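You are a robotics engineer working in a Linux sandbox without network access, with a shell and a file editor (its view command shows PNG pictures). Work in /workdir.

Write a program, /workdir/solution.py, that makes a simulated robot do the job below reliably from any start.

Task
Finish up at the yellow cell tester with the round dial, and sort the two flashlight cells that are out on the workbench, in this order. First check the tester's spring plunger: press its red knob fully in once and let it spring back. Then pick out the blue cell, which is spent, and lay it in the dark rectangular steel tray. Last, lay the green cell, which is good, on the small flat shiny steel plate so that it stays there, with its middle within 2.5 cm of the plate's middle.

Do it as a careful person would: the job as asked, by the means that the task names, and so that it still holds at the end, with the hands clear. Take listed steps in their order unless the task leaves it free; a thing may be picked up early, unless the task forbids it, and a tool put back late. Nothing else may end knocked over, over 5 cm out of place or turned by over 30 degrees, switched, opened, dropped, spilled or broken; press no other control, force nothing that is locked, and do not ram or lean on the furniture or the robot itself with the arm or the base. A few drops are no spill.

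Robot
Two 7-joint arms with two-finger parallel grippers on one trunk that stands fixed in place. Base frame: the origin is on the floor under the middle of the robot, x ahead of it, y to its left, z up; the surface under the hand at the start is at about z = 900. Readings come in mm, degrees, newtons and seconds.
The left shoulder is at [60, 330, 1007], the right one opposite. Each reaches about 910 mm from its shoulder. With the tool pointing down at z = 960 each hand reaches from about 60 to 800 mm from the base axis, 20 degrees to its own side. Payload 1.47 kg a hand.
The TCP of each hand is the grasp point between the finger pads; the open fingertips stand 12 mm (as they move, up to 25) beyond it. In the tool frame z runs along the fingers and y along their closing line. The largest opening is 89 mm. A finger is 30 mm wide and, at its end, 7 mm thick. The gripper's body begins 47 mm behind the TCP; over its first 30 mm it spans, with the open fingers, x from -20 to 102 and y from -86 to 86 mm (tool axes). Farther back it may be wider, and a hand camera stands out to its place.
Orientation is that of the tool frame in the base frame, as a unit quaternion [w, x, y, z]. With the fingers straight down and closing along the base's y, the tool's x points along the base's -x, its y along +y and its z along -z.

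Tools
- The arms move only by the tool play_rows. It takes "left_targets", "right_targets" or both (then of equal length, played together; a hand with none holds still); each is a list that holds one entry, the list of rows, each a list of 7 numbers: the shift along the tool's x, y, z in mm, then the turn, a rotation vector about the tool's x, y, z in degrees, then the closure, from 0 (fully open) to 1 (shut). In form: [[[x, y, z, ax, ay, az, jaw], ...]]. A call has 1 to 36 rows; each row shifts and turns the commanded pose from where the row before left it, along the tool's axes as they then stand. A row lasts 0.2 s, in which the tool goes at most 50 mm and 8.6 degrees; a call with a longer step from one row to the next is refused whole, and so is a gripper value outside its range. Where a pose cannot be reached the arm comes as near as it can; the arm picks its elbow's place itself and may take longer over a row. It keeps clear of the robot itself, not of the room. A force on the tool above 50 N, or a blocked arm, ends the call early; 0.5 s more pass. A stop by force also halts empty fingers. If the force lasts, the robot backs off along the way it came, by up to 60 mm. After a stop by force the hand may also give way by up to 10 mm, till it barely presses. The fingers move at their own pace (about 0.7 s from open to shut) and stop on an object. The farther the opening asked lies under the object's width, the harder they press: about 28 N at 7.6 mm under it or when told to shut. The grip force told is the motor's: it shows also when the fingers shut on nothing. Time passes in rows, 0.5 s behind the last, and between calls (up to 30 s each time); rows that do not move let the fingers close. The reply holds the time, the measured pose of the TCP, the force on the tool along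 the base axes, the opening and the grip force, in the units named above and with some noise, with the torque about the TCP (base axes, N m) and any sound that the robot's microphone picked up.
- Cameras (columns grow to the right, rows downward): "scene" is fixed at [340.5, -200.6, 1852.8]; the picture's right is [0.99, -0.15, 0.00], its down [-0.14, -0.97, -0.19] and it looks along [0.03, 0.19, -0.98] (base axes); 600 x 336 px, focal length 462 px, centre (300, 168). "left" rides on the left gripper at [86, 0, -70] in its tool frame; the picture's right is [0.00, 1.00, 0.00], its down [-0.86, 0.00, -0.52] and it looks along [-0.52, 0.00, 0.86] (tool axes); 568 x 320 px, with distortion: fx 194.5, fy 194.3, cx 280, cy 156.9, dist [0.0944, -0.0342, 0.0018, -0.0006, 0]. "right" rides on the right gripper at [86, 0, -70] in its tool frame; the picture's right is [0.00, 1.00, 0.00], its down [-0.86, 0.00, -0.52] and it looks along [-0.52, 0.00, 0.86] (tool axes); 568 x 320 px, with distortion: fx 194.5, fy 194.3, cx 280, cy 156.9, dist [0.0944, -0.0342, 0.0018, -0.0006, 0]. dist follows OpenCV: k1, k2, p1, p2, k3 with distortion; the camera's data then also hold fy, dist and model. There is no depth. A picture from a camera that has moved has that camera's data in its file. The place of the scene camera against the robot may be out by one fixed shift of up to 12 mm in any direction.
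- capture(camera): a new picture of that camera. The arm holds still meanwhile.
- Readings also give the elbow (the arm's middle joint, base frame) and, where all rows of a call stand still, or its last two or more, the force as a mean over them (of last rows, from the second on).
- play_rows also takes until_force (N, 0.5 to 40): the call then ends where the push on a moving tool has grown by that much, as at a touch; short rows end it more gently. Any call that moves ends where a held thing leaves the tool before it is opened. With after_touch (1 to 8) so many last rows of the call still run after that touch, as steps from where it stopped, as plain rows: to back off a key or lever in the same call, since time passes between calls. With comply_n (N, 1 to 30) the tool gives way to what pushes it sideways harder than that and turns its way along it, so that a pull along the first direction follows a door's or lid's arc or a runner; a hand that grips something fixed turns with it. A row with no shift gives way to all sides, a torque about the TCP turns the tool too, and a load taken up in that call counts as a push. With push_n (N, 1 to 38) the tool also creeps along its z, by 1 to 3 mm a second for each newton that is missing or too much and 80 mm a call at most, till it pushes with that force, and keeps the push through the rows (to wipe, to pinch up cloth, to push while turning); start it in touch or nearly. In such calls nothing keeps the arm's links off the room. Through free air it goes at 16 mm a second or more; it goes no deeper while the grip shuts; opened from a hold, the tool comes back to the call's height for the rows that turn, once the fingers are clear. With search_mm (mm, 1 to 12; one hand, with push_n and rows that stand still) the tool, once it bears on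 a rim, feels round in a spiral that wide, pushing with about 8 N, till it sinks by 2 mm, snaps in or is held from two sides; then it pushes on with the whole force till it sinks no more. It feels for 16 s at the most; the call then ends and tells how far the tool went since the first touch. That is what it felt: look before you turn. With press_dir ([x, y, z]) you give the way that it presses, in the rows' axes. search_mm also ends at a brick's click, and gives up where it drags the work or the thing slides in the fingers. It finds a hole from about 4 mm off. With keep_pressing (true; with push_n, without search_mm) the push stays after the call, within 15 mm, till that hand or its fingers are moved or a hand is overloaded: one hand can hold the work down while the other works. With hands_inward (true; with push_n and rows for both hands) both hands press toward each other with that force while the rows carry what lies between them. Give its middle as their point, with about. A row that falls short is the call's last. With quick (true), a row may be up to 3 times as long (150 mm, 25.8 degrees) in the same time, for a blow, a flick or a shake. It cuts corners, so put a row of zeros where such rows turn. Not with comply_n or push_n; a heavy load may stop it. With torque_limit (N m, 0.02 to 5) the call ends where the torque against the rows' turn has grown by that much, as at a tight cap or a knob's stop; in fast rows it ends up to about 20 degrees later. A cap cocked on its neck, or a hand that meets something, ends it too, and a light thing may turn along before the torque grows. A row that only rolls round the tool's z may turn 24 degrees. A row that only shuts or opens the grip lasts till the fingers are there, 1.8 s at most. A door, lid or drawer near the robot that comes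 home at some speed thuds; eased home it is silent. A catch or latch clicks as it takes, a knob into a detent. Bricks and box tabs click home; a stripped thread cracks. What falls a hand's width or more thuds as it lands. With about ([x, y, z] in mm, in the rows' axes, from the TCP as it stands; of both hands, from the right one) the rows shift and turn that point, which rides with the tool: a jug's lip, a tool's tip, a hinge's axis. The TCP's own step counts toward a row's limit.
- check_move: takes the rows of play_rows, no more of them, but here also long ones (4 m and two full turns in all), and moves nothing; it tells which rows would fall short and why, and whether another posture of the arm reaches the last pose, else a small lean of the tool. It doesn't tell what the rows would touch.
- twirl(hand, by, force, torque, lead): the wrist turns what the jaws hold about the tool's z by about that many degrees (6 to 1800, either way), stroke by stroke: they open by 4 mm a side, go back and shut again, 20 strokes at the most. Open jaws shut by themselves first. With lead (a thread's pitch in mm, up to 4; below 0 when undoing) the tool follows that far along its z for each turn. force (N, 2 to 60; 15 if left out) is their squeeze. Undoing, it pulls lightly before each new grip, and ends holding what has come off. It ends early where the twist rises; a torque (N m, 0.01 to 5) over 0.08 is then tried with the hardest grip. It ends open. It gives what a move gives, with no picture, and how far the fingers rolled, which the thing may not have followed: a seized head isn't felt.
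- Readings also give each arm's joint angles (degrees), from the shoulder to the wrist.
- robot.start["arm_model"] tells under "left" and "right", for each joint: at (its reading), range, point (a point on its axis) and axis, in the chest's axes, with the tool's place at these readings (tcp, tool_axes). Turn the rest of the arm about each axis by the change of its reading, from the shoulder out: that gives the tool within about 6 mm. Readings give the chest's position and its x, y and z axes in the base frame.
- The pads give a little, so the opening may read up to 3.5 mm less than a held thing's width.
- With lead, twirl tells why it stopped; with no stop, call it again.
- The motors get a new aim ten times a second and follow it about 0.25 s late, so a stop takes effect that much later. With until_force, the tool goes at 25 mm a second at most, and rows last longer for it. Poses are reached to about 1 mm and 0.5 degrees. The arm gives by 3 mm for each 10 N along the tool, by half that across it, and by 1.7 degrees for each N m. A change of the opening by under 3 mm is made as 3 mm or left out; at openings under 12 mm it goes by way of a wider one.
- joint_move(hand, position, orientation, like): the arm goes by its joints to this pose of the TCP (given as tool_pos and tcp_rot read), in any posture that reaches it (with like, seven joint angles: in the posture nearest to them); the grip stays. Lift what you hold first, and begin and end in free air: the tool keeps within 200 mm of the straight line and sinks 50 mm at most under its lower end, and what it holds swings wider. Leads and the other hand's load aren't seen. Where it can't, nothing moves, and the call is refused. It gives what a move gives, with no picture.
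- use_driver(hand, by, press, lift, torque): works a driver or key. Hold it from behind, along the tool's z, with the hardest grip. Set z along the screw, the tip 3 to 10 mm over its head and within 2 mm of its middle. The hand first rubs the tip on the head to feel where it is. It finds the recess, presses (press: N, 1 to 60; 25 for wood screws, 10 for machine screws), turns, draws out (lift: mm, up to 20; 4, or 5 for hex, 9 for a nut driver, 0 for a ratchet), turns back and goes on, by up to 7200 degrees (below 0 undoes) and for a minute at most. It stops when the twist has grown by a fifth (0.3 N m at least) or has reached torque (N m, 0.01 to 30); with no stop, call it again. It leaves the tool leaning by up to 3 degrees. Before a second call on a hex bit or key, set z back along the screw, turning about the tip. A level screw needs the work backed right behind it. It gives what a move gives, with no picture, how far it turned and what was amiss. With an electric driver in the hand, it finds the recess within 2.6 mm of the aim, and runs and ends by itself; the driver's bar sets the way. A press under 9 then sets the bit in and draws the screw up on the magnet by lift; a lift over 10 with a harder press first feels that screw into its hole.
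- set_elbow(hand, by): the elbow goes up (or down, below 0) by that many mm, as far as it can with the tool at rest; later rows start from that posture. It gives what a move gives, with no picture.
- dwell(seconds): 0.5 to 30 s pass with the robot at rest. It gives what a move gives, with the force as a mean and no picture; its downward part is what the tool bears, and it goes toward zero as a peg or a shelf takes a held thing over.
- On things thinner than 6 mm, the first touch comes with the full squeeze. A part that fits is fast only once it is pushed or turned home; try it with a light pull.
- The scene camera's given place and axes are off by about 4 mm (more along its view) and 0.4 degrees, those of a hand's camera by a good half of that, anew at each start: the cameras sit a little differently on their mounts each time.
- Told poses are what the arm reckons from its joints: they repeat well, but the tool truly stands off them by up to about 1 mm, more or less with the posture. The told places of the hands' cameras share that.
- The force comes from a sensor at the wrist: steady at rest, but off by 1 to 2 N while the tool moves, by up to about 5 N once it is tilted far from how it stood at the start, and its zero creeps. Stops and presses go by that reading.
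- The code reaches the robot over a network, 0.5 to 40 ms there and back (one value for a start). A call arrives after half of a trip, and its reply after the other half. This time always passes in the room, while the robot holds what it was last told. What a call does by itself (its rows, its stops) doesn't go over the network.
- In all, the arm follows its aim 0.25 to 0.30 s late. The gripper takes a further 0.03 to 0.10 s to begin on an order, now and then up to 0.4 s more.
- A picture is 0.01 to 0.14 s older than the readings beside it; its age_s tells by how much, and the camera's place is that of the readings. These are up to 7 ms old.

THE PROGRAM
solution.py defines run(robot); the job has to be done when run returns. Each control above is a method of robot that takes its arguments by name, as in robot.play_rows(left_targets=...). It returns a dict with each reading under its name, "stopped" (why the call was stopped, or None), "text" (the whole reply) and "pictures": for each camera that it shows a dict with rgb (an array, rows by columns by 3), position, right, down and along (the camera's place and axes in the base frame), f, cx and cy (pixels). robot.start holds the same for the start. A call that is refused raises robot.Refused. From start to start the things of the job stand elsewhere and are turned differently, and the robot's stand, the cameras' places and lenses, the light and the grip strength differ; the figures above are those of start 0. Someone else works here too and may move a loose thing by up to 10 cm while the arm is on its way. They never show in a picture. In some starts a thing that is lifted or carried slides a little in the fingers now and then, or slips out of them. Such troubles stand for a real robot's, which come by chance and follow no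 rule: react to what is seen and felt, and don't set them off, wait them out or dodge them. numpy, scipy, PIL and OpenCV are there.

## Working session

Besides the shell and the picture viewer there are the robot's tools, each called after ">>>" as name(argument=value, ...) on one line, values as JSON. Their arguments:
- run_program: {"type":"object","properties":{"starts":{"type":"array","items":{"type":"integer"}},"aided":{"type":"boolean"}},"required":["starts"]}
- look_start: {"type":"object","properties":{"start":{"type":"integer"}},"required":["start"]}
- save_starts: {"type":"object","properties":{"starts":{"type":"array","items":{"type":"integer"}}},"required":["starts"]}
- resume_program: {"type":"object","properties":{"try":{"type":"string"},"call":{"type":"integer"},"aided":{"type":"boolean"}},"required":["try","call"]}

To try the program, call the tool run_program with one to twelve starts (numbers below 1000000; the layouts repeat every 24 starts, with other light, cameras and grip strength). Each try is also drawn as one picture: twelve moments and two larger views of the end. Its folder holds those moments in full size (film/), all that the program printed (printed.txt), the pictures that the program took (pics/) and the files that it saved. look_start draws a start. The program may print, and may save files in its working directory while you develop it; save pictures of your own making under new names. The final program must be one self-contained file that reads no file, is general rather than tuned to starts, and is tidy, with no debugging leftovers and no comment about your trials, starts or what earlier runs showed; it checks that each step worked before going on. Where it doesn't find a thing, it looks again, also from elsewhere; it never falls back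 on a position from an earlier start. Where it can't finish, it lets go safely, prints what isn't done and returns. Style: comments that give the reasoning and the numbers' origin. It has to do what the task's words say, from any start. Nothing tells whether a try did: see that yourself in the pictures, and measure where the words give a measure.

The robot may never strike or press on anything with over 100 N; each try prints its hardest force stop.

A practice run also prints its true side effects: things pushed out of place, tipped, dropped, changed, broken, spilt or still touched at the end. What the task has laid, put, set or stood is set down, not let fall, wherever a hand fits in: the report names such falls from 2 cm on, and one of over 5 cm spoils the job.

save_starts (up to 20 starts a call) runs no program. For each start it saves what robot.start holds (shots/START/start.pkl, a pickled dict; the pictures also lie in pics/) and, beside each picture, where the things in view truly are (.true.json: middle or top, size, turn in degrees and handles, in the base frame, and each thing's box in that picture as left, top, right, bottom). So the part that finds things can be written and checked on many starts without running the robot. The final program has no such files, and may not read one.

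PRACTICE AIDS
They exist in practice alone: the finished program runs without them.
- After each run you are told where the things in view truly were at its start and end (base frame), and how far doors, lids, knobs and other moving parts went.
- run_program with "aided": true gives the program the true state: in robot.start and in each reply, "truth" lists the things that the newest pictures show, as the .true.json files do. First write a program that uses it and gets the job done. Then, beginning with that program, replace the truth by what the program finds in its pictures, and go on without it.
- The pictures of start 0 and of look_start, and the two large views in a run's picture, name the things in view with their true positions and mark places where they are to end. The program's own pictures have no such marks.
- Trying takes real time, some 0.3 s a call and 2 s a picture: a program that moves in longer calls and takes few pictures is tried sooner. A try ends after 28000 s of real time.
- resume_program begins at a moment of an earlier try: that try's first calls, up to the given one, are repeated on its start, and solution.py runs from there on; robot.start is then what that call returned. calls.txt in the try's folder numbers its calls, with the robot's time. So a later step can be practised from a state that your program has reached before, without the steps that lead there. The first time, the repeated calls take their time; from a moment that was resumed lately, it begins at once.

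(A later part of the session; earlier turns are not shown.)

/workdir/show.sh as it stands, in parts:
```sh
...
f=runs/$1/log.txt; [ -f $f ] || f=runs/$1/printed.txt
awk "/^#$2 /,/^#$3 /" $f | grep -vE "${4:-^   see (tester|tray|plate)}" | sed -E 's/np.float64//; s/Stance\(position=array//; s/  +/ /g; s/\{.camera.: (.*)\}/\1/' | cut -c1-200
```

```bash
cd /workdir && echo == 10; n=$(grep -m1 -n plan_release runs/012_start10/log.txt | cut -d: -f1); sed -n "$n,+42p" runs/012_start10/log.txt | grep -vE "see (tester|plate|green)" | sed -E 's/np.float64//g; s/Stance\(position=array//; s/  +/ /g' | cut -c1-190
```

```text
== 10
 plan_release -> ([252.1, -69.7, 933.4]), yaw=(0.656963545578839), lean=(20.034536666312444)) (0.1s)
 carrying_height -> 976.394436129815 (0.0s)
#36 t=62.7 r 14r [252.2, -69.6, 974.9] F[0.2, 0.7, -1.0] w23.9 J[80, -38, -13, 151, -30, 62, -97] 
#37 capture {'camera': 'right'} 
 see tray UNKNOWN
 load [275.9 -69.3 955.6 0.4 -1.8] change [ 1.9 0. -1. -0. -1.8] m0.81 s0.94 true [ 278. -70. 957. -179. 1.]
#38 t=65.2 r 5r [230.4, -69.8, 1035.1] F[0.3, 0.7, -1.0] w23.7 J[81, -41, -8, 143, -26, 73, -99] 
#39 t=67.3 r 8r [242.4, -85.0, 1160.0] F[-0.2, 0.2, -0.8] w23.7 J[92, -34, -24, 112, -13, 99, -136] 
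#40 capture {'camera': 'right'} 
 see tray True [274. -69.7 930. 87.5 0. ] m0.98 s0.97 e4.4 ERR [-5. -2.7 0. -0.5 0. ]
#41 t=70.7 r 3r [253.6, -79.9, 1130.0] F[-0.2, 0.2, -0.8] w23.7 J[91, -34, -25, 117, -14, 94, -137] 
#42 capture {'camera': 'right'} 
 see tray True [273.5 -69.5 930. 87.9 0. ] m0.98 s0.94 e4.3 ERR [-5.5 -2.5 0. -0.1 0. ]
 plan_release -> ([251.6, -80. , 933.5]), yaw=(25.654527879433676), lean=21.909179004824388) (0.1s)
 carrying_height -> 992.6418040242951 (0.0s)
#43 t=74.5 r 4r [251.2, -79.2, 1130.6] F[0.3, 1.0, -1.0] w23.7 J[88, -48, -14, 132, -28, 81, -127] 
#44 t=76.6 r 8r [251.6, -80.6, 992.1] F[0.2, 0.8, -1.0] w23.7 J[85, -51, -20, 156, -35, 61, -121] 
#45 capture {'camera': 'right'} 
 see tray True [273.5 -69.5 930. 87.9 0. ] m0.62 s0.85 e4.3 ERR [-5.5 -2.5 0. -0.1 0. ]
 load [272.8 -70.4 973.5 25.3 -0.5] change [-0.7 -0.4 -0.1 0. -0.6] m0.80 s0.94 true [ 275. -70. 975. -154. 3.]
 plan_release -> ([252.3, -79.6, 933.9]), yaw=(25.569196149510873), lean=(22.017995096396326)) (0.1s)
#46 t=80.2 r 2r [251.9, -79.9, 981.8] F[0.4, 0.9, -0.8] w23.7 J[84, -51, -21, 157, -36, 59, -120] 
#47 t=84.5 r 20r feel [252.6, -79.1, 933.1] F[0.4, 0.7, -0.4] w23.7 J[82, -47, -23, 163, -41, 50, -118] ['stopped in row 19 (right hand): the force on the tool changed by as much as was aske
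#48 capture {'camera': 'right'} 
 see tray UNKNOWN
 load [246.9 -81.8 924.5 25.3 -2.5] change [-26.9 -12.9 10.1 0. -2. ] m0.68 s0.97 true [ 276. -68. 916. -154. 2.]
#49 t=91.6 r 5r [252.3, -79.4, 958.2] F[0.2, 0.9, -1.1] w23.7 J[83, -49, -22, 160, -38, 55, -119] 
#50 t=93.3 r 6r [223.7, -92.4, 1035.2] F[0.1, 1.1, -1.3] w23.7 J[85, -56, -13, 152, -29, 71, -122] 
#51 t=95.5 r 8r [242.5, -84.3, 1159.5] F[-0.2, 0.1, -0.7] w23.7 J[91, -34, -23, 112, -13, 99, -136] 
#52 capture {'camera': 'right'} 
 see tray True [273.5 -69.7 930. 87.5 0. ] m0.98 s0.97 e4.4 ERR [-5.5 -2.7 0. -0.5 0. ]
```

```bash
cd /workdir && wc -l p*.py && cat build.sh && cat p1_head.py p2_see.py
```

```text
  152 p1_head.py
  266 p2_see.py
  135 p3_world.py
  264 p4_hand.py
  161 p5_plan.py
  389 p6_job.py
   10 pm.py
 1377 total
#!/bin/bash
cd /workdir; cat p1_head.py p2_see.py p3_world.py p4_hand.py p5_plan.py p6_job.py > clean.py
if [ "$1" = final ]; then cp clean.py solution.py; else cat clean.py dev_tail.py > solution.py; fi
python3 -m py_compile solution.py && wc -l solution.py
"""Press the cell tester's plunger, lay the blue cell in the tray and the green cell on the plate.

Things are found by fitting their known shapes to the colours in the pictures. Every hand pose
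is chosen for its room against a box model of what was seen, every approach stops at a light
touch, and every step is checked by sight or feel before the next one begins.

Lengths are in mm, angles in degrees, forces in N. A thing's pose is [x, y, z, yaw, tilt].
"""
import contextlib
import itertools
from collections import namedtuple
from functools import lru_cache, partial

import cv2
import numpy as np
from scipy.optimize import minimize
from scipy.spatial.transform import Rotation

# --------------------------------------------------------------------------------------------
# The things. Their sizes are measured: by triangulation in hand pictures, and by touch.
# --------------------------------------------------------------------------------------------

TESTER, TRAY, PLATE, BLUE, GREEN = "tester", "tray", "plate", "blue cell", "green cell"
KNOB = "knob"  # a part of the tester, and given by the tester's pose
CELLS = (BLUE, GREEN)
THINGS = (TESTER, TRAY, PLATE, BLUE, GREEN)  # supports first: a cell's height follows from them

BENCH = 900.0  # the bench top, from the robot's description
UP = np.array([0.0, 0.0, 1.0])
CELL_RADIUS, CELL_LENGTH = 12.0, 50.0
LABEL_LENGTH = 47.0  # the coloured sleeve leaves a bare metal rim at each end
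LEVEL = 8.0  # a cell's tilt is seen to about 4 degrees: within twice that it counts as level

# Boxes stand on the bench: (x from, x to, y from, y to, height) in the thing's own frame.
# The tester's origin lies under the plunger's line; y is the way the plunger goes in, and x
# points to the dial.
TESTER_BASE = (-39, 81, -75, 75, 5)
TESTER_HOUSING = (37, 74, -60, 60, 82)
TESTER_CRADLE = (-19, 19, -31, 29, 16)
TESTER_PLUNGER = (-10, 10, -85, -31, 30)
KNOB_FACE, KNOB_THICKNESS, KNOB_RADIUS, KNOB_HEIGHT = -85.0, 10.0, 10.0, 20.0
STROKE = 12.0
TRAY_FLOOR = (-100, 100, -70, 70, 3)
TRAY_RIM = 30
PLATE_SLAB = (-60, 60, -30, 30, 12)
BOXES = {
    TESTER: [TESTER_BASE, TESTER_HOUSING, TESTER_CRADLE, TESTER_PLUNGER,
             (-15, 15, -55, -45, 32),  # the plunger's post
             (-12, 12, 28, 34, 33),  # the anvil that faces it
             (11, 37, -29, 29, 50), (19, 37, -29, 29, 78),  # the dial, which leans back
             (-35, -23, -70, -58, 9), (-35, -23, 58, 70, 9)],  # bolt heads
    TRAY: [TRAY_FLOOR, (-100, 100, -70, -67, TRAY_RIM), (-100, 100, 67, 70, TRAY_RIM),
           (-100, -97, -70, 70, TRAY_RIM), (97, 100, -70, 70, TRAY_RIM)],
    PLATE: [PLATE_SLAB],
}
# What a cell can lie level on, highest first.
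FLOORS = ((TESTER, TESTER_CRADLE), (PLATE, PLATE_SLAB), (TESTER, TESTER_BASE), (TRAY, TRAY_FLOOR))

# --------------------------------------------------------------------------------------------
# The robot, from its description; the finger's steps are measured by touch.
# --------------------------------------------------------------------------------------------

FULL_OPENING = 89.0
FINGER_HALF_WIDTH = 15.0
FINGER_BACK = 13.0  # a finger's thickness behind its thin tip
CAMERA_MOUNT = np.array([86.0, 0.0, -70.0])
SHOULDER = np.array([60.0, 330.0, 1007.0])  # the left one
LONGEST = 626.0  # from shoulder to wrist; by its model the arm is straight at 649 mm
TRAVEL_HEIGHT = BENCH + 135  # of the TCP: tips and a held cell then clear the tester by 25 mm


def fingertips(opening):
    """How far the tips stand beyond the TCP: 12 mm open and 25 at most, on 55 mm links."""
    return np.sqrt(55.0 ** 2 - (opening / 2 - 9.0) ** 2) - 30.0


def finger_boxes(opening):
    """Both fingers with their links, as (low corner, high corner) in the tool frame."""
    pad, tip = opening / 2, fingertips(opening)
    # Half width, span outward from the pad, span back from the tip.
    steps = ((FINGER_HALF_WIDTH, (0, 6.5), (0, 38)), (9, (0, FINGER_BACK), (6.5, 38)),
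             (11, (0, 19), (32, 50)), (13, (-4, 32), (46, 62)), (15, (-14, 42), (56, 80)))
    return [((-half, min(side * (pad + y) for y in out), tip - back[1]),
             (half, max(side * (pad + y) for y in out), tip - back[0]))
            for side in (-1, 1) for half, out, back in steps]


# --------------------------------------------------------------------------------------------
# Geometry
# --------------------------------------------------------------------------------------------

def heading(yaw, tilt=0.0):
    yaw, tilt = np.radians([yaw, tilt])
    return np.array([np.cos(yaw) * np.cos(tilt), np.sin(yaw) * np.cos(tilt), np.sin(tilt)])


def level_axes(yaw):
    """Rows: the x, y and z axes of a level frame with this yaw."""
    return np.array([heading(yaw), heading(yaw + 90), UP])


def to_base(pose, points):
    """Points of a thing that stands on the bench, from its own frame into the base frame."""
    return np.asarray(points, float) @ level_axes(pose[3]) + [pose[0], pose[1], BENCH]


def to_own(pose, points):
    return (np.asarray(points, float) - [pose[0], pose[1], BENCH]) @ level_axes(pose[3]).T


def corners(box, heights):
    return np.array(list(itertools.product(box[0:2], box[2:4], heights)), float)


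def circle(centre, axis, radius):
    across = np.cross(axis, UP if abs(axis[2]) < 0.9 else heading(0))
    across /= np.linalg.norm(across)
    angles = np.linspace(0, 2 * np.pi, 16, endpoint=False)[:, None]
    return centre + radius * (np.cos(angles) * across + np.sin(angles) * np.cross(axis, across))


def outside_by(box, points):
    """Level distance of points (in the box's frame) from its footprint; negative inside."""
    dx = np.maximum(box[0] - points[..., 0], points[..., 0] - box[1])
    dy = np.maximum(box[2] - points[..., 1], points[..., 1] - box[3])
    return np.hypot(np.maximum(dx, 0), np.maximum(dy, 0)) + np.minimum(np.maximum(dx, dy), 0)


def apart(a, b):
    return float(np.hypot(a[0] - b[0], a[1] - b[1]))


def half_height(tilt):
    """From a cell's middle down to its lowest point."""
    slope = heading(0, tilt)
    return CELL_LENGTH / 2 * abs(slope[2]) + CELL_RADIUS * abs(slope[0])


def wrap(angle, period=360.0):
    return (angle + period / 2) % period - period / 2


def tool_matrix(yaw, lean):
    """Columns: the tool's axes. At 0, 0 the fingers point down and close along the base's y,
    with the camera on the robot's side; a lean swings the tips forward, away from the camera."""
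    return np.column_stack([-heading(yaw, lean), heading(yaw + 90), heading(yaw, lean - 90)])


def from_quaternion(q):
    return Rotation.from_quat([q[1], q[2], q[3], q[0]]).as_matrix()


# --------------------------------------------------------------------------------------------
# Seeing
# --------------------------------------------------------------------------------------------

# Pictures are thrown onto the plane of the bench, as a map with 1 mm cells that covers all that
# the arms can reach. A shape is thrown onto it from the same eye, like a shadow.
MAP_ORIGIN = np.array([100.0, -700.0])
MAP_SHAPE = (900, 1400)
COLOUR_OF = {TESTER: "yellow", TRAY: "steel", PLATE: "bright steel", BLUE: "blue", GREEN: "green"}
STEELS = ("steel", "bright steel")

# A patch is what shows of one colour: the union of convex bodies, less a convex hole.
Patch = namedtuple("Patch", "colour bodies hole")
# match: 1 where the outline has the colour just inside and none just outside; seen: the share of
# the outline that is in view.
Rating = namedtuple("Rating", "match seen")
# A thing is found anew by a good match, well seen; less is enough to confirm that it is still there.
GOOD_MATCH, WELL_SEEN = 0.7, 0.7
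FAIR_MATCH, PARTLY_SEEN = 0.55, 0.25
CRISP_MATCH = 0.85  # for the plate: a stain or a highlight can be of its size, but lacks its outline


def colour_evidence(rgb):
    """Per pixel and colour, from -1 (certainly not) over 0 (unknown) to 1 (certainly)."""
    image = cv2.GaussianBlur(rgb.astype(np.float32), (0, 0), 0.6) + 4  # the 4 calms dark grain
    light = image[..., 1]
    red, blue = np.log(image[..., 0] / light), np.log(image[..., 2] / light)
    # The wood serves as the grey card: without a colour cast it lies at (0.165, -0.28).
    wood = (red - blue > 0.28) & (red > 0.05) & (red < 0.35) & (blue > -0.45) & (light > 60)
    if wood.mean() > 0.05:
        red, blue = red - np.median(red[wood]) + 0.165, blue - np.median(blue[wood]) - 0.28
    light = light / np.median(light[wood] if wood.any() else light)
    # Then steel is at (0, 0), yellow (0.14, -0.58), red (0.73, -0.11), green (-0.24, -0.48) and
    # the cell's blue (-0.4, 0.17). Each limit lies about half way to the nearest other colour.
    # Planks and shade change the wood's saturation but not its hue, so yellow is told by hue;
    # so is the cell's blue from the purer blue of rags and handles.
    steel = (0.16 - np.hypot(red, blue)) / 0.08
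    limits = {
        "steel": [steel],
        "bright steel": [steel, (light - 0.5) / 0.15],
        "yellow": [(-0.86 * red - 0.51 * blue - 0.07) / 0.04, red / 0.05, (-blue - 0.25) / 0.1],
        "red": [(red - 0.42) / 0.12, (blue + 0.45) / 0.1],
        "green": [(-red - 0.04) / 0.08, (-blue - 0.18) / 0.1],
        "blue": [(-red - 0.13) / 0.08, (blue + 0.1) / 0.08, (0.03 - 0.7 * red - blue) / 0.06],
    }
    evidence = {c: np.float32(np.clip(np.minimum.reduce(v), -1, 1)) for c, v in limits.items()}
    # A cell hides what it lies on, which says nothing against tray or plate.
    cells = cv2.dilate(np.maximum(evidence["green"], evidence["blue"]), np.ones((3, 3))) > 0
    for colour in STEELS:
        evidence[colour][cells] = 0
    return {**evidence, "wood": np.float32(wood)}


def patches(name, pose, eye):
    """What a thing at this pose shows to an eye."""
    if name in CELLS:
        axis = heading(pose[3], pose[4])
        ends = [pose[:3] + side * LABEL_LENGTH / 2 * axis for side in (-1, 1)]
        rims = [circle(end, axis, CELL_RADIUS) for end in ends]
        ahead = (eye - pose[:3]) @ axis
        cap = rims[int(ahead > 0)] if abs(ahead) > LABEL_LENGTH / 2 + 1 else None
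        return [Patch(COLOUR_OF[name], [np.vstack(rims)], cap)]
    if name == KNOB:
        return [knob_patch(pose, 0.0)]
    if name == TESTER:
        bodies = [to_base(pose, corners(box, (0, box[4]))) for box in (TESTER_BASE, TESTER_HOUSING)]
        return [Patch("yellow", bodies, None), knob_patch(pose, 0.0)]
    # The outer sides of tray and plate mirror the wood, so only their tops count as steel.
    box, top = (TRAY_FLOOR, TRAY_RIM) if name == TRAY else (PLATE_SLAB, PLATE_SLAB[4])
    return [Patch(COLOUR_OF[name], [to_base(pose, corners(box, (top,)))], None)]


def knob_patch(tester, pressed):
    rims = [circle(np.array([0, KNOB_FACE + pressed + y, KNOB_HEIGHT]), heading(90), KNOB_RADIUS)
            for y in (0, KNOB_THICKNESS)]
    return Patch("red", [to_base(tester, np.vstack(rims))], None)


class View:
    """One picture, as maps of colour evidence on the plane of the bench."""

    def __init__(self, picture, fingers=()):
        """fingers: convex bodies in the base frame that hide a part of a hand's picture."""
        self.picture, self.close = picture, len(fingers) > 0
        self.eye = np.asarray(picture["position"], float)
        height, width = picture["rgb"].shape[:2]
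        x, y = np.indices(MAP_SHAPE, np.float32) + MAP_ORIGIN.astype(np.float32)[:, None, None]
        self.u, self.v, ahead = self.pixel(x, y, np.float32(BENCH))
        self.u[~ahead] = -10
        self.free = np.zeros((height, width), np.uint8)
        self.free[2:-2, 2:-2] = 1
        for body in fingers:
            u, v, _ = self.pixel(*body.T, widest=None)
            cv2.fillConvexPoly(self.free, cv2.convexHull(np.int32(np.column_stack([u, v]))), 0)
        if self.close:
            self.free[int(0.9 * height):] = 0  # the gripper's body
            self.free = cv2.erode(self.free, np.ones((9, 9), np.uint8))  # 2 mm of mounting error
        self.evidence = colour_evidence(picture["rgb"])
        self.maps = {}
        # The bench's front edge, if in view: the first row of the map with 10 cm of wood.
        self.front = MAP_ORIGIN[0] + np.argmax(self.map("wood").sum(axis=1) > 100)
        self.off_bench = x < self.front + 5

    def pixel(self, x, y, z, widest=1.5):
        """Pixel of points, and whether they are where the lens model holds (56 degrees off axis)."""
        p = self.picture
        offset = [c - np.float32(e) for c, e in zip((x, y, z), self.eye)]
        a, b, depth = (sum(np.float32(k) * o for k, o in zip(p[axis], offset))
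                       for axis in ("right", "down", "along"))
        a, b = a / np.maximum(depth, 1), b / np.maximum(depth, 1)
        r2 = a * a + b * b
        ahead = (depth > 1) & (r2 < (widest or np.inf) ** 2)
        r2 = np.minimum(r2, 2.25)
        k1, k2, p1, p2, k3 = np.float32(p.get("dist", np.zeros(5)))
        gain = 1 + r2 * (k1 + r2 * (k2 + r2 * k3))
        a, b = (a * gain + 2 * p1 * a * b + p2 * (r2 + 2 * a * a),
                b * gain + 2 * p2 * a * b + p1 * (r2 + 2 * b * b))
        return (np.float32(p["f"] * a + p["cx"]), np.float32(p.get("fy", p["f"]) * b + p["cy"]), ahead)

    def map(self, colour):
        """Evidence on the bench plane; 0 where nothing can be told."""
        if colour not in self.maps:
            value = self.evidence[colour]
            # The fingers are black: they pass for steel, but never for a colour.
            hidden = 0 if colour in STEELS else np.maximum(value, 0)
            value = np.where(self.free > 0, value, hidden)
            self.maps[colour] = cv2.remap(value, self.u, self.v, cv2.INTER_LINEAR)
        return self.maps[colour]

    def error(self, pose, rating=Rating(1.0, 1.0)):
        """How far off a place seen here may be: the camera's mounting and 0.4 degrees of aim, and
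        more where the thing is partly hidden or fits badly."""
        distance = np.linalg.norm(pose[:3] - self.eye)
        quality = max(rating.seen * min(rating.match + 0.1, 1.0), 0.1)
        return ((1.5 if self.close else 14.0) + 0.008 * distance) / quality ** 2

    def magnification(self, z):
        return (self.eye[2] - BENCH) / np.maximum(self.eye[2] - z, 15.0)

    def shadow(self, points):
        scale = self.magnification(points[:, 2:])
        return self.eye[:2] + (points[:, :2] - self.eye[:2]) * scale - MAP_ORIGIN

    def along_ray(self, point, z):
        """The point at height z that the eye sees in the same direction."""
        return self.eye + (point - self.eye) * (self.eye[2] - z) / (self.eye[2] - point[2])

    def depth_inside(self, patch, border):
        """A window of the map around a patch, and how deep inside it each cell of the window is."""
        bodies = [self.shadow(body) for body in patch.bodies]
        everything = np.vstack(bodies)
        low = np.clip(everything.min(0) - border, 0, MAP_SHAPE).astype(int)
        high = np.clip(everything.max(0) + border + 1, 0, MAP_SHAPE).astype(int)
        x = np.arange(low[0], high[0], dtype=np.float32)[:, None]
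        y = np.arange(low[1], high[1], dtype=np.float32)[None, :]

        def inside(points):
            hull = cv2.convexHull(np.float32(points))[:, 0]
            depth = np.full((x.size, y.size), 1e3, np.float32)
            for start, step in zip(hull, np.roll(hull, -1, 0) - hull):
                step = step / max(np.hypot(*step), 1e-6)
                np.minimum(depth, step[0] * (y - start[1]) - step[1] * (x - start[0]), out=depth)
            return depth

        depth = np.maximum.reduce([inside(body) for body in bodies])
        if patch.hole is not None:
            depth = np.minimum(depth, -inside(self.shadow(patch.hole)))
        return (slice(low[0], high[0]), slice(low[1], high[1])), depth

    def support(self, shown):
        """The evidence that the patches cover, in mm^2: greatest where they fit. Steel just
        outside counts against them, else they could slide off into any grey that adjoins."""
        total = 0.0
        for patch in shown:
            border = 8 if patch.colour in STEELS else 0
            window, depth = self.depth_inside(patch, border + 2)
            weight = 2 * np.clip(depth + 0.5, 0, 1) - np.clip(depth + border + 0.5, 0, 1)
            total += float((weight * self.map(patch.colour)[window]).sum())
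        return total

    def rate(self, patch):
        """Compare a band inside the outline with one outside, leaving out the blurred edge."""
        band = 14 if patch.colour in (*STEELS, "yellow") else 8
        window, depth = self.depth_inside(patch, band)
        evidence = self.map(patch.colour)[window]
        seen, coloured = evidence != 0, evidence > 0
        inner, outer = (depth > 1.5) & (depth < band), (depth < -2) & (depth > -band)
        if np.vstack(patch.bodies)[:, 0].min() > self.front - 15:
            # It stands on the bench, and the grey floor beyond the edge says nothing against it.
            outer &= ~self.off_bench[window]
        shares = [coloured[b].sum() / max(seen[b].sum(), 1) for b in (inner, outer)]
        return Rating(shares[0] - shares[1], seen[inner].sum() / max(inner.sum(), 1))

    def rate_thing(self, name, pose):
        ratings = [self.rate(patch) for patch in patches(name, pose, self.eye)]
        return Rating(np.mean([r.match for r in ratings]), min(r.seen for r in ratings))

    def peaks(self, colour, size, z, count):
        """Poses where a level rectangle of this size and colour stands out from its surround."""
        cell = 2 if size[0] < 100 else 4
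        small = cv2.resize(self.map(colour), None, fx=1 / cell, fy=1 / cell, interpolation=cv2.INTER_AREA)
        half, border = np.array(size) / 2 * self.magnification(z), 0.4 * size[1]
        n = int((np.hypot(*half) + 1.5 * border) / cell) + 1
        grid = np.dstack(np.mgrid[-n:n + 1, -n:n + 1] * cell)
        yaws, scores = np.arange(0, 180, 30 if cell == 2 else 10), []
        for yaw in yaws:
            out = outside_by((-half[0], half[0], -half[1], half[1]), grid @ level_axes(yaw)[:2, :2].T)
            inner, outer = out < 0, (out >= 0) & (out < border)
            kernel = np.float32(inner / inner.sum() - outer / outer.sum())
            scores.append(cv2.filter2D(small, -1, kernel, borderType=cv2.BORDER_CONSTANT))
        best, turn = np.max(scores, 0), np.argmax(scores, 0)
        for _ in range(count):
            i, j = np.unravel_index(best.argmax(), best.shape)
            if best[i, j] < 0.4:  # of 2 for a perfect match
                return
            on_bench = np.append((np.array([i, j]) + 0.5) * cell - 0.5 + MAP_ORIGIN, BENCH)
            yield np.array([*self.along_ray(on_bench, z), yaws[turn[i, j]], 0.0])
            cv2.circle(best, (int(j), int(i)), int(half[0] / cell) + 4, 0, -1)

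    def guesses(self, name):
        """Rough poses of what might be the thing, anywhere in the view."""
        if name in CELLS:
            yield from self.peaks(COLOUR_OF[name], (CELL_LENGTH, 2 * CELL_RADIUS), BENCH + CELL_RADIUS, 3)
        elif name == TRAY:
            yield from self.peaks(COLOUR_OF[name], (200, 140), BENCH + TRAY_RIM, 2)
        elif name == PLATE:
            yield from self.peaks(COLOUR_OF[name], (120, 60), BENCH + PLATE_SLAB[4], 3)
        else:
            # Swing the tester round each red spot until its yellow body is covered best.
            for knob in self.peaks("red", (20, 16), BENCH + KNOB_HEIGHT, 4):
                arm = KNOB_FACE + KNOB_THICKNESS / 2
                poses = [np.array([*(knob[:2] - arm * heading(yaw + 90)[:2]), BENCH, yaw, 0.0])
                         for yaw in range(0, 360, 15)]
                pose = max(poses, key=lambda p: self.support(patches(name, p, self.eye)))
                if self.support(patches(name, pose, self.eye)) > 0:
                    yield pose


def fit(views, name, pose, free=(0, 1, 3), floor=None):
    """Vary the free entries of the pose until the thing's shape fits the views best. Given the
    height of a floor, a cell is kept with its lowest point on it."""
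    free, steps = list(free), np.array([4.0, 4.0, 4.0, 6.0, 10.0])[list(free)]

    def varied(change):
        new = np.array(pose, float)
        new[free] += change * steps
        if floor is not None:
            new[2] = floor + half_height(new[4])
        return new

    def cost(change):
        # The small second term keeps what the views leave open where it was.
        covered = sum(view.support(patches(name, varied(change), view.eye)) for view in views)
        return -covered + 2.0 * np.abs(change).sum()

    change = np.zeros(len(free))
    for size in (1.0, -0.4):  # a second simplex, since the first may collapse early
        simplex = change + size * np.vstack([np.zeros(len(free)), np.eye(len(free))])
        change = minimize(cost, change, method="Nelder-Mead",
                          options={"initial_simplex": simplex, "xatol": 0.03, "fatol": 5.0}).x
    pose = varied(change)
    if abs(wrap(pose[4])) > 90:  # past upright, it is the same cell turned round
        pose[3:] = pose[3] + 180, wrap(180 - pose[4])
    return pose
```

```bash
cd /workdir && cat p3_world.py p4_hand.py
```

```text
class World:
    """Where the things were last seen, and how much room they leave."""

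    def __init__(self):
        self.poses = {}
        self.errors = {}
        self.needed = {name: CRISP_MATCH if name == PLATE else GOOD_MATCH for name in THINGS}
        self.snags = []  # grasps that failed on something the model does not hold
        self.lost_at = {}  # where to begin the search for a thing that has gone

    def __contains__(self, name):
        return name in self.poses

    def __getitem__(self, name):
        if name not in self.poses:
            raise Trouble(f"the {name} is no longer where it was seen")
        return self.poses[name]

    def put(self, name, pose, error):
        self.poses[name], self.errors[name] = np.array(pose, float), error

    def doubt(self, name):
        """Let the next fair close view replace the pose, however well it was seen before: only
        the camera of the hand that acts shares that hand's errors."""
        if name in self:
            self.errors[name] = max(self.errors[name], 6.0)

    def forget(self, name):
        if name in self.poses:
            self.lost_at[name] = self.poses.pop(name)

    def floor_under(self, point, floors=FLOORS):
        for name, box in floors:
            if name in self and outside_by(box, to_own(self[name], point)) < 0:
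                return BENCH + box[4]
        return BENCH

    def fit_lying(self, view, name, guess):
        """Fit a cell that lies level. One view gives only a ray: take the first floor it meets."""
        pose = fit([view], name, [*guess[:4], 0.0])
        for floor in [BENCH + box[4] for _, box in FLOORS] + [BENCH]:
            centre = view.along_ray(pose[:3], floor + CELL_RADIUS)
            if self.floor_under(centre) >= floor:
                break
        if abs(centre[2] - pose[2]) > 0.5:
            pose = fit([view], name, [*centre, pose[3], 0.0])
        return pose

    def fit_leaning(self, view, name, guess, tilt):
        """Fit a cell that stands, or leans on an edge, with its low end on a floor. The cradle is
        no floor for that: it is two rails, and an end drops between them."""
        pose, floor = np.array([*guess[:4], tilt]), None
        for _ in range(2):
            low_end = pose[:3] - np.sign(pose[4]) * CELL_LENGTH / 3 * heading(pose[3], pose[4])
            if floor != self.floor_under(low_end, FLOORS[1:]):
                floor = self.floor_under(low_end, FLOORS[1:])
                pose[:3] = view.along_ray(pose[:3], floor + half_height(pose[4]))
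                pose = fit([view], name, pose, (0, 1, 3, 4), floor)
        return pose

    def fit_thing(self, view, name, guess):
        """The best pose near the guess, with its rating."""
        pose = self.fit_lying(view, name, guess) if name in CELLS else fit([view], name, guess)
        rating = view.rate_thing(name, pose)
        if name in CELLS and view.close and rating.match < 0.85:
            # A cell that has dropped may lean on an edge or stand on its end. Such a shape has
            # more freedom to fit, so it has to be clearly better.
            level, to_beat = pose, max(rating.match + 0.15, 0.8)
            for start, tilt in ((guess, guess[4]), (level, -22.0), (level, 22.0), (level, 90.0)):
                other = self.fit_leaning(view, name, start, tilt) if tilt else level
                other_rating = view.rate_thing(name, other)
                if abs(other[4]) > LEVEL and other_rating.match > to_beat and other_rating.seen > WELL_SEEN:
                    pose, rating, to_beat = other, other_rating, other_rating.match + 0.03
        return pose, rating

    def could_be(self, name, pose):
        """What no leaning hand gets to is not part of the job; and what shines in the tray is no plate."""
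        if name == PLATE and TRAY in self and outside_by(TRAY_FLOOR, to_own(self[TRAY], pose[:3])) < 0:
            return False
        return pose[0] > 150 and apart((pose[0], abs(pose[1])), SHOULDER) < LONGEST + 165

    def observe(self, view, names):
        """Bring the things up to date from a view; returns those that it shows."""
        return {name for name in names if self.observe_one(view, name)}

    def observe_one(self, view, name):
        known, absent = self.poses.get(name), False
        if known is not None:
            before = view.rate_thing(name, known)
            if before.seen > PARTLY_SEEN:
                pose, rating = self.fit_thing(view, name, known)
                error = view.error(pose, rating)
                near = apart(pose, known) < self.errors[name] + view.error(pose) + 2
                if near and rating.match > FAIR_MATCH and rating.seen > PARTLY_SEEN:
                    if error < self.errors[name] + 1:
                        self.put(name, pose, error)
                    return True
                absent = before.match < FAIR_MATCH
            if name == TESTER and self.errors[name] < 10:
                return False  # it is bolted down, so a close sight of it stays true
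        found = [self.fit_thing(view, name, guess) for guess in view.guesses(name)
                 if self.could_be(name, guess) and guess[0] > view.front]
        found = [(pose, r) for pose, r in found if r.match > self.needed[name] and r.seen > WELL_SEEN]
        if known is not None and not absent:
            # It may well still be there, out of view: do not take something far off for it.
            found = [(pose, r) for pose, r in found if apart(pose, known) < 150]
        if found:
            pose, rating = max(found, key=lambda f: f[1].match + 0.3 * f[1].seen)
            self.put(name, pose, view.error(pose, rating))
        elif absent:
            self.forget(name)
        return bool(found)

    def obstacles(self, without=()):
        """(pose, box) of everything known, but for the given things and boxes."""
        for name, pose in self.poses.items():
            if name in without:
                continue
            if name in CELLS:
                half = half_height(90 - abs(pose[4]))
                top = pose[2] + half_height(pose[4]) - BENCH
                yield pose, (-half, half, -CELL_RADIUS, CELL_RADIUS, top)
            else:
                yield from ((pose, box) for box in BOXES[name] if box not in without)

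    def room(self, points, without=(), headroom=1.5):
        """Least level distance from the points to a box that they do not clear by the headroom."""
        least = 100.0
        for pose, box in self.obstacles(without):
            low = points[points[:, 2] < BENCH + box[4] + headroom]
            if len(low):
                least = min(least, outside_by(box, to_own(pose, low)).min())
        return float(least)


# --------------------------------------------------------------------------------------------
# Moving
# --------------------------------------------------------------------------------------------

class Trouble(Exception):
    """An attempt has failed in a way that another attempt may mend."""


class Slip(Trouble):
    """A held cell has left the fingers."""


class Stance(namedtuple("Stance", "position yaw lean")):
    """A pose of a hand's TCP (see tool_matrix)."""

    @property
    def axes(self):
        return tool_matrix(self.yaw, self.lean)

    def place(self, points):
        """Points from the tool frame into the base frame."""
        return np.asarray(points) @ self.axes.T + self.position

    def shifted(self, by):
        return self._replace(position=self.position + by)

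    def drawn_back(self, by):
        return self.shifted(-by * self.axes[:, 2])

    def at_height(self, z):
        return self.shifted((z - self.position[2]) * UP)

    def clear_of_bench(self):
        """Drawn back till all of the hand is above the tester, the tallest thing at hand."""
        return self.drawn_back(max(0.0, TRAVEL_HEIGHT - self.position[2]) / -self.axes[2, 2])


def stance_with_tips_at(tips, yaw, lean, opening):
    return Stance(np.asarray(tips, float), yaw, lean).drawn_back(fingertips(opening))


def corner_dip(lean):
    """How far a leaning finger's corner hangs below the middle of its tip."""
    return FINGER_HALF_WIDTH * abs(np.sin(np.radians(lean)))


@lru_cache(maxsize=None)
def gripper_points(opening):
    """Points all through fingers, body and camera, in the tool frame."""
    half = opening / 2 + 42
    # Body and camera begin 47 mm behind the TCP; they are given 5 mm to spare.
    bulk = [((-25, -half, -77), (25, half, -42)), ((25, -30, -77), (105, 30, -42))]
    boxes = [(low, high, 5 if high[2] > 0 else 12) for low, high in finger_boxes(opening) + bulk]
    return np.vstack([list(itertools.product(*(np.linspace(a, b, int(np.ceil((b - a) / gap)) + 1)
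                                               for a, b in zip(low, high))))
                      for low, high, gap in boxes])


class Hand:
    """One arm with its gripper and camera."""

    def __init__(self, robot, side):
        self.robot, self.side = robot, side
        self.sign = 1 if side == "left" else -1
        self.shoulder = SHOULDER * [1, self.sign, 1]
        self.rest = Stance(np.array([330.0, 360.0 * self.sign, 1180.0]), 25.0 * self.sign, 0.0)
        self.load = None
        self.read(robot.start)
        self.first_joints = self.joints
        self.closure = float(np.clip(1 - self.opening / FULL_OPENING, 0, 1))

    def read(self, reply):
        self.axes = from_quaternion(reply[f"{self.side}_tcp_rot"])
        yaw = np.degrees(np.arctan2(-self.axes[0, 1], self.axes[1, 1]))
        lean = np.degrees(np.arctan2(-self.axes[2, 0], -self.axes[2, 2]))
        self.stance = Stance(np.array(reply[f"{self.side}_tool_pos"], float), yaw, lean)
        self.opening = reply[f"{self.side}_gripper_width"]
        self.force = np.array(reply[f"{self.side}_force"], float)
        self.joints = [float(angle) for angle in reply[f"{self.side}_joint angles"]]

    def bearing(self, point):
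        return np.degrees(np.arctan2(point[1] - self.shoulder[1], point[0] - self.shoulder[0]))

    def wrist_turn(self, stance):
        """The last joint's angle plus 180, with the elbow up: by the arm's model the joint is at
        its stop where the tool faces straight away from the shoulder."""
        return self.sign * (stance.yaw - self.bearing(stance.position)) % 360

    def stretch(self, stance):
        """Distance from shoulder to wrist, which is 247 mm behind the TCP and 76 mm inward."""
        along = stance.axes[:, 2]
        flange = stance.position - 247 * along - self.shoulder
        outward = flange - (flange @ along) * along
        return np.linalg.norm(flange - 76 * outward / np.linalg.norm(outward))

    def reaches(self, stance):
        """The last joint ends 5 degrees short of a wrist turn of 0."""
        return 8 < self.wrist_turn(stance) < 352 and 170 < self.stretch(stance) < LONGEST

    def strain(self, stance):
        """A cost, on the scale of mm of room, for coming near those limits."""
        turn = self.wrist_turn(stance)
        return 0.1 * max(0, 20 - min(turn, 360 - turn)) + 0.05 * max(0, self.stretch(stance) - 590)

    def yaw_change(self, goal):
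        """The turn to the goal's yaw, the way round that the last joint allows."""
        felt = self.joints[6] + 180
        now = felt + wrap(self.wrist_turn(self.stance) - felt)
        then = self.wrist_turn(goal)
        if abs(wrap(then - now)) < 20 and min(then, 360 - then) < 8:
            then = now + wrap(then - now)
        bearing_change = self.bearing(goal.position) - self.bearing(self.stance.position)
        return self.sign * (then - now) + bearing_change

    def path(self, goal, step):
        """Stances along the straight way to the goal, one for each row."""
        start = self.stance
        shift, turn, tip = goal.position - start.position, self.yaw_change(goal), goal.lean - start.lean
        rows = int(max(np.linalg.norm(shift) / step, np.hypot(turn, tip) / 7.5)) + 1
        return [self.drawn_in(Stance(start.position + k * shift, start.yaw + k * turn, start.lean + k * tip))
                for k in np.arange(1, rows + 1) / rows]

    def drawn_in(self, stance):
        """A leaning hand that turns swings its wrist outward: make up for it where the arm is too short."""
        for _ in range(100):
            if self.stretch(stance) < LONGEST + 6:
                break
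            stance = stance.shifted(-2 * heading(self.bearing(stance.position)))
        return stance

    def play(self, steps, **options):
        """Play rows of shift and turn, then let the arm settle. Returns why it stopped, or None."""
        rows = [[*map(float, step), self.closure] for step in [*steps, np.zeros(6)]]
        for first in range(0, len(rows), 36):
            try:
                reply = self.robot.play_rows(**{f"{self.side}_targets": [rows[first:first + 36]]}, **options)
            except self.robot.Refused as refusal:
                raise Trouble(f"a move was refused: {refusal}") from refusal
            self.read(reply)
            if self.load and self.opening < self.load.width - 8:
                name, self.load = self.load.name, None
                raise Slip(f"the {name} slipped out of the fingers")
            if reply["stopped"]:
                return reply["stopped"]
        return None

    def follow(self, goal, step, **options):
        position, axes, steps = self.stance.position, self.axes, []
        for stance in self.path(goal, step):
            turn = Rotation.from_matrix(axes.T @ stance.axes).as_rotvec(degrees=True)
            steps.append([*((stance.position - position) @ axes), *turn])
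            position, axes = stance.position, stance.axes
        return self.play(steps, **options)

    def is_at(self, goal, within):
        return (np.linalg.norm(self.stance.position - goal.position) < within
                and np.hypot(wrap(self.stance.yaw - goal.yaw), self.stance.lean - goal.lean) < within)

    def move(self, goal, step):
        """Go straight through free air. A second go takes up what the first fell short."""
        for _ in range(2):
            stopped = self.follow(goal, step)
            if self.is_at(goal, 3.0):
                return
            if stopped:
                break
        raise Trouble(f"the {self.side} hand did not get where it was sent")

    def feel_to(self, goal, force=4.0):
        """Go slowly to the goal or to a touch; True at a touch. The force reads up to 2 N off
        while the tool moves, so 4 N is the lightest touch that can be trusted."""
        return bool(self.follow(goal, 3.0, until_force=force))

    def push(self, by, step=3.0):
        """Shift the commanded pose, which under load is ahead of the measured one."""
        rows = int(np.linalg.norm(by) / step - 1e-6) + 1
        return self.play([[*(by @ self.axes / rows), 0, 0, 0]] * rows + [np.zeros(6)])

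    def set_opening(self, opening):
        self.closure = float(np.clip(1 - opening / FULL_OPENING, 0, 1))

    def grip(self, opening):
        """Move the fingers alone. They take up to 0.5 s to begin and 0.7 s for their way."""
        self.set_opening(opening)
        self.play([np.zeros(6)] * 3)

    def rise(self):
        if self.stance.position[2] < TRAVEL_HEIGHT - 5:
            self.move(self.stance.clear_of_bench(), 20.0)

    def travel(self, goal, opening=None):
        """Up, over everything, and down to the goal."""
        self.rise()
        if opening is not None:
            self.set_opening(opening)
        above = goal.clear_of_bench()
        if not self.is_at(above, 3.0) or opening is not None:
            self.move(above, 20.0 if self.load else 36.0)
        if not self.is_at(goal, 3.0):
            self.move(goal, 20.0)

    def has_wandered(self):
        """The arm picks its elbow's place itself. Over many moves the upper arm's twist (the third
        joint) can wander off from its usual 0 to 60 degrees, and take the others to their stops."""
        return abs(self.joints[2]) > 70

    def retire(self):
        """Go to the resting place, out of the other arm's and the scene camera's way."""
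        if not self.is_at(self.rest, 5.0):
            self.travel(self.rest)
        if self.has_wandered() and not self.load:
            x, y, z, w = map(float, Rotation.from_matrix(self.rest.axes).as_quat())
            with contextlib.suppress(self.robot.Refused):  # then the arm carries on as it is
                self.read(self.robot.joint_move(hand=self.side, position=self.rest.position.tolist(),
                                                orientation=[w, x, y, z], like=self.first_joints))

    def travel_near(self, goal):
        """Straight to a goal that is only a correction away; else by way of the travel height."""
        if self.is_at(goal, 55.0) and abs(self.yaw_change(goal)) < 30:
            self.move(goal, 10.0)
        else:
            self.travel(goal)

    def viewpoint(self, point, height):
        """The stance from which the camera, at this height, has the point in the middle of the
        field that the fingers leave free: 20 degrees ahead of the tool's axis."""
        yaw = self.bearing(point) + 25 * self.sign
        for lean in (0, 10, 20, 30):
            eye = np.array([point[0], point[1], BENCH + height])
            eye -= height * np.tan(np.radians(20 + lean)) * heading(yaw)
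            stance = Stance(eye - tool_matrix(yaw, lean) @ CAMERA_MOUNT, yaw, lean)
            if self.stretch(stance) < 600:
                break
        return stance

    def view(self):
        picture = self.robot.capture(camera=self.side)["pictures"][self.side]
        return self.view_of(picture)

    def view_of(self, picture):
        return View(picture, [self.stance.place(list(itertools.product(*zip(low, high))))
                              for low, high in finger_boxes(self.opening)])


class Load(namedtuple("Load", "name centre axis width")):
    """A held cell: its middle and axis in the tool frame, and the opening that it leaves."""

    @classmethod
    def of(cls, name, pose, stance, width):
        return cls(name, (pose[:3] - stance.position) @ stance.axes,
                   heading(pose[3], pose[4]) @ stance.axes, width)

    def pose(self, stance):
        x, y, z = stance.axes @ self.axis
        angles = np.degrees([np.arctan2(y, x), np.arctan2(z, np.hypot(x, y))])
        return np.array([*stance.place(self.centre), *angles])

    def points(self, opening):
        """Points of the cell and of the gripper at this opening, in the tool frame."""
        rings = [circle(self.centre + k * CELL_LENGTH * self.axis, self.axis, CELL_RADIUS)
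                 for k in np.linspace(-0.5, 0.5, 7)]
        return np.vstack([*rings, gripper_points(round(opening))])
```

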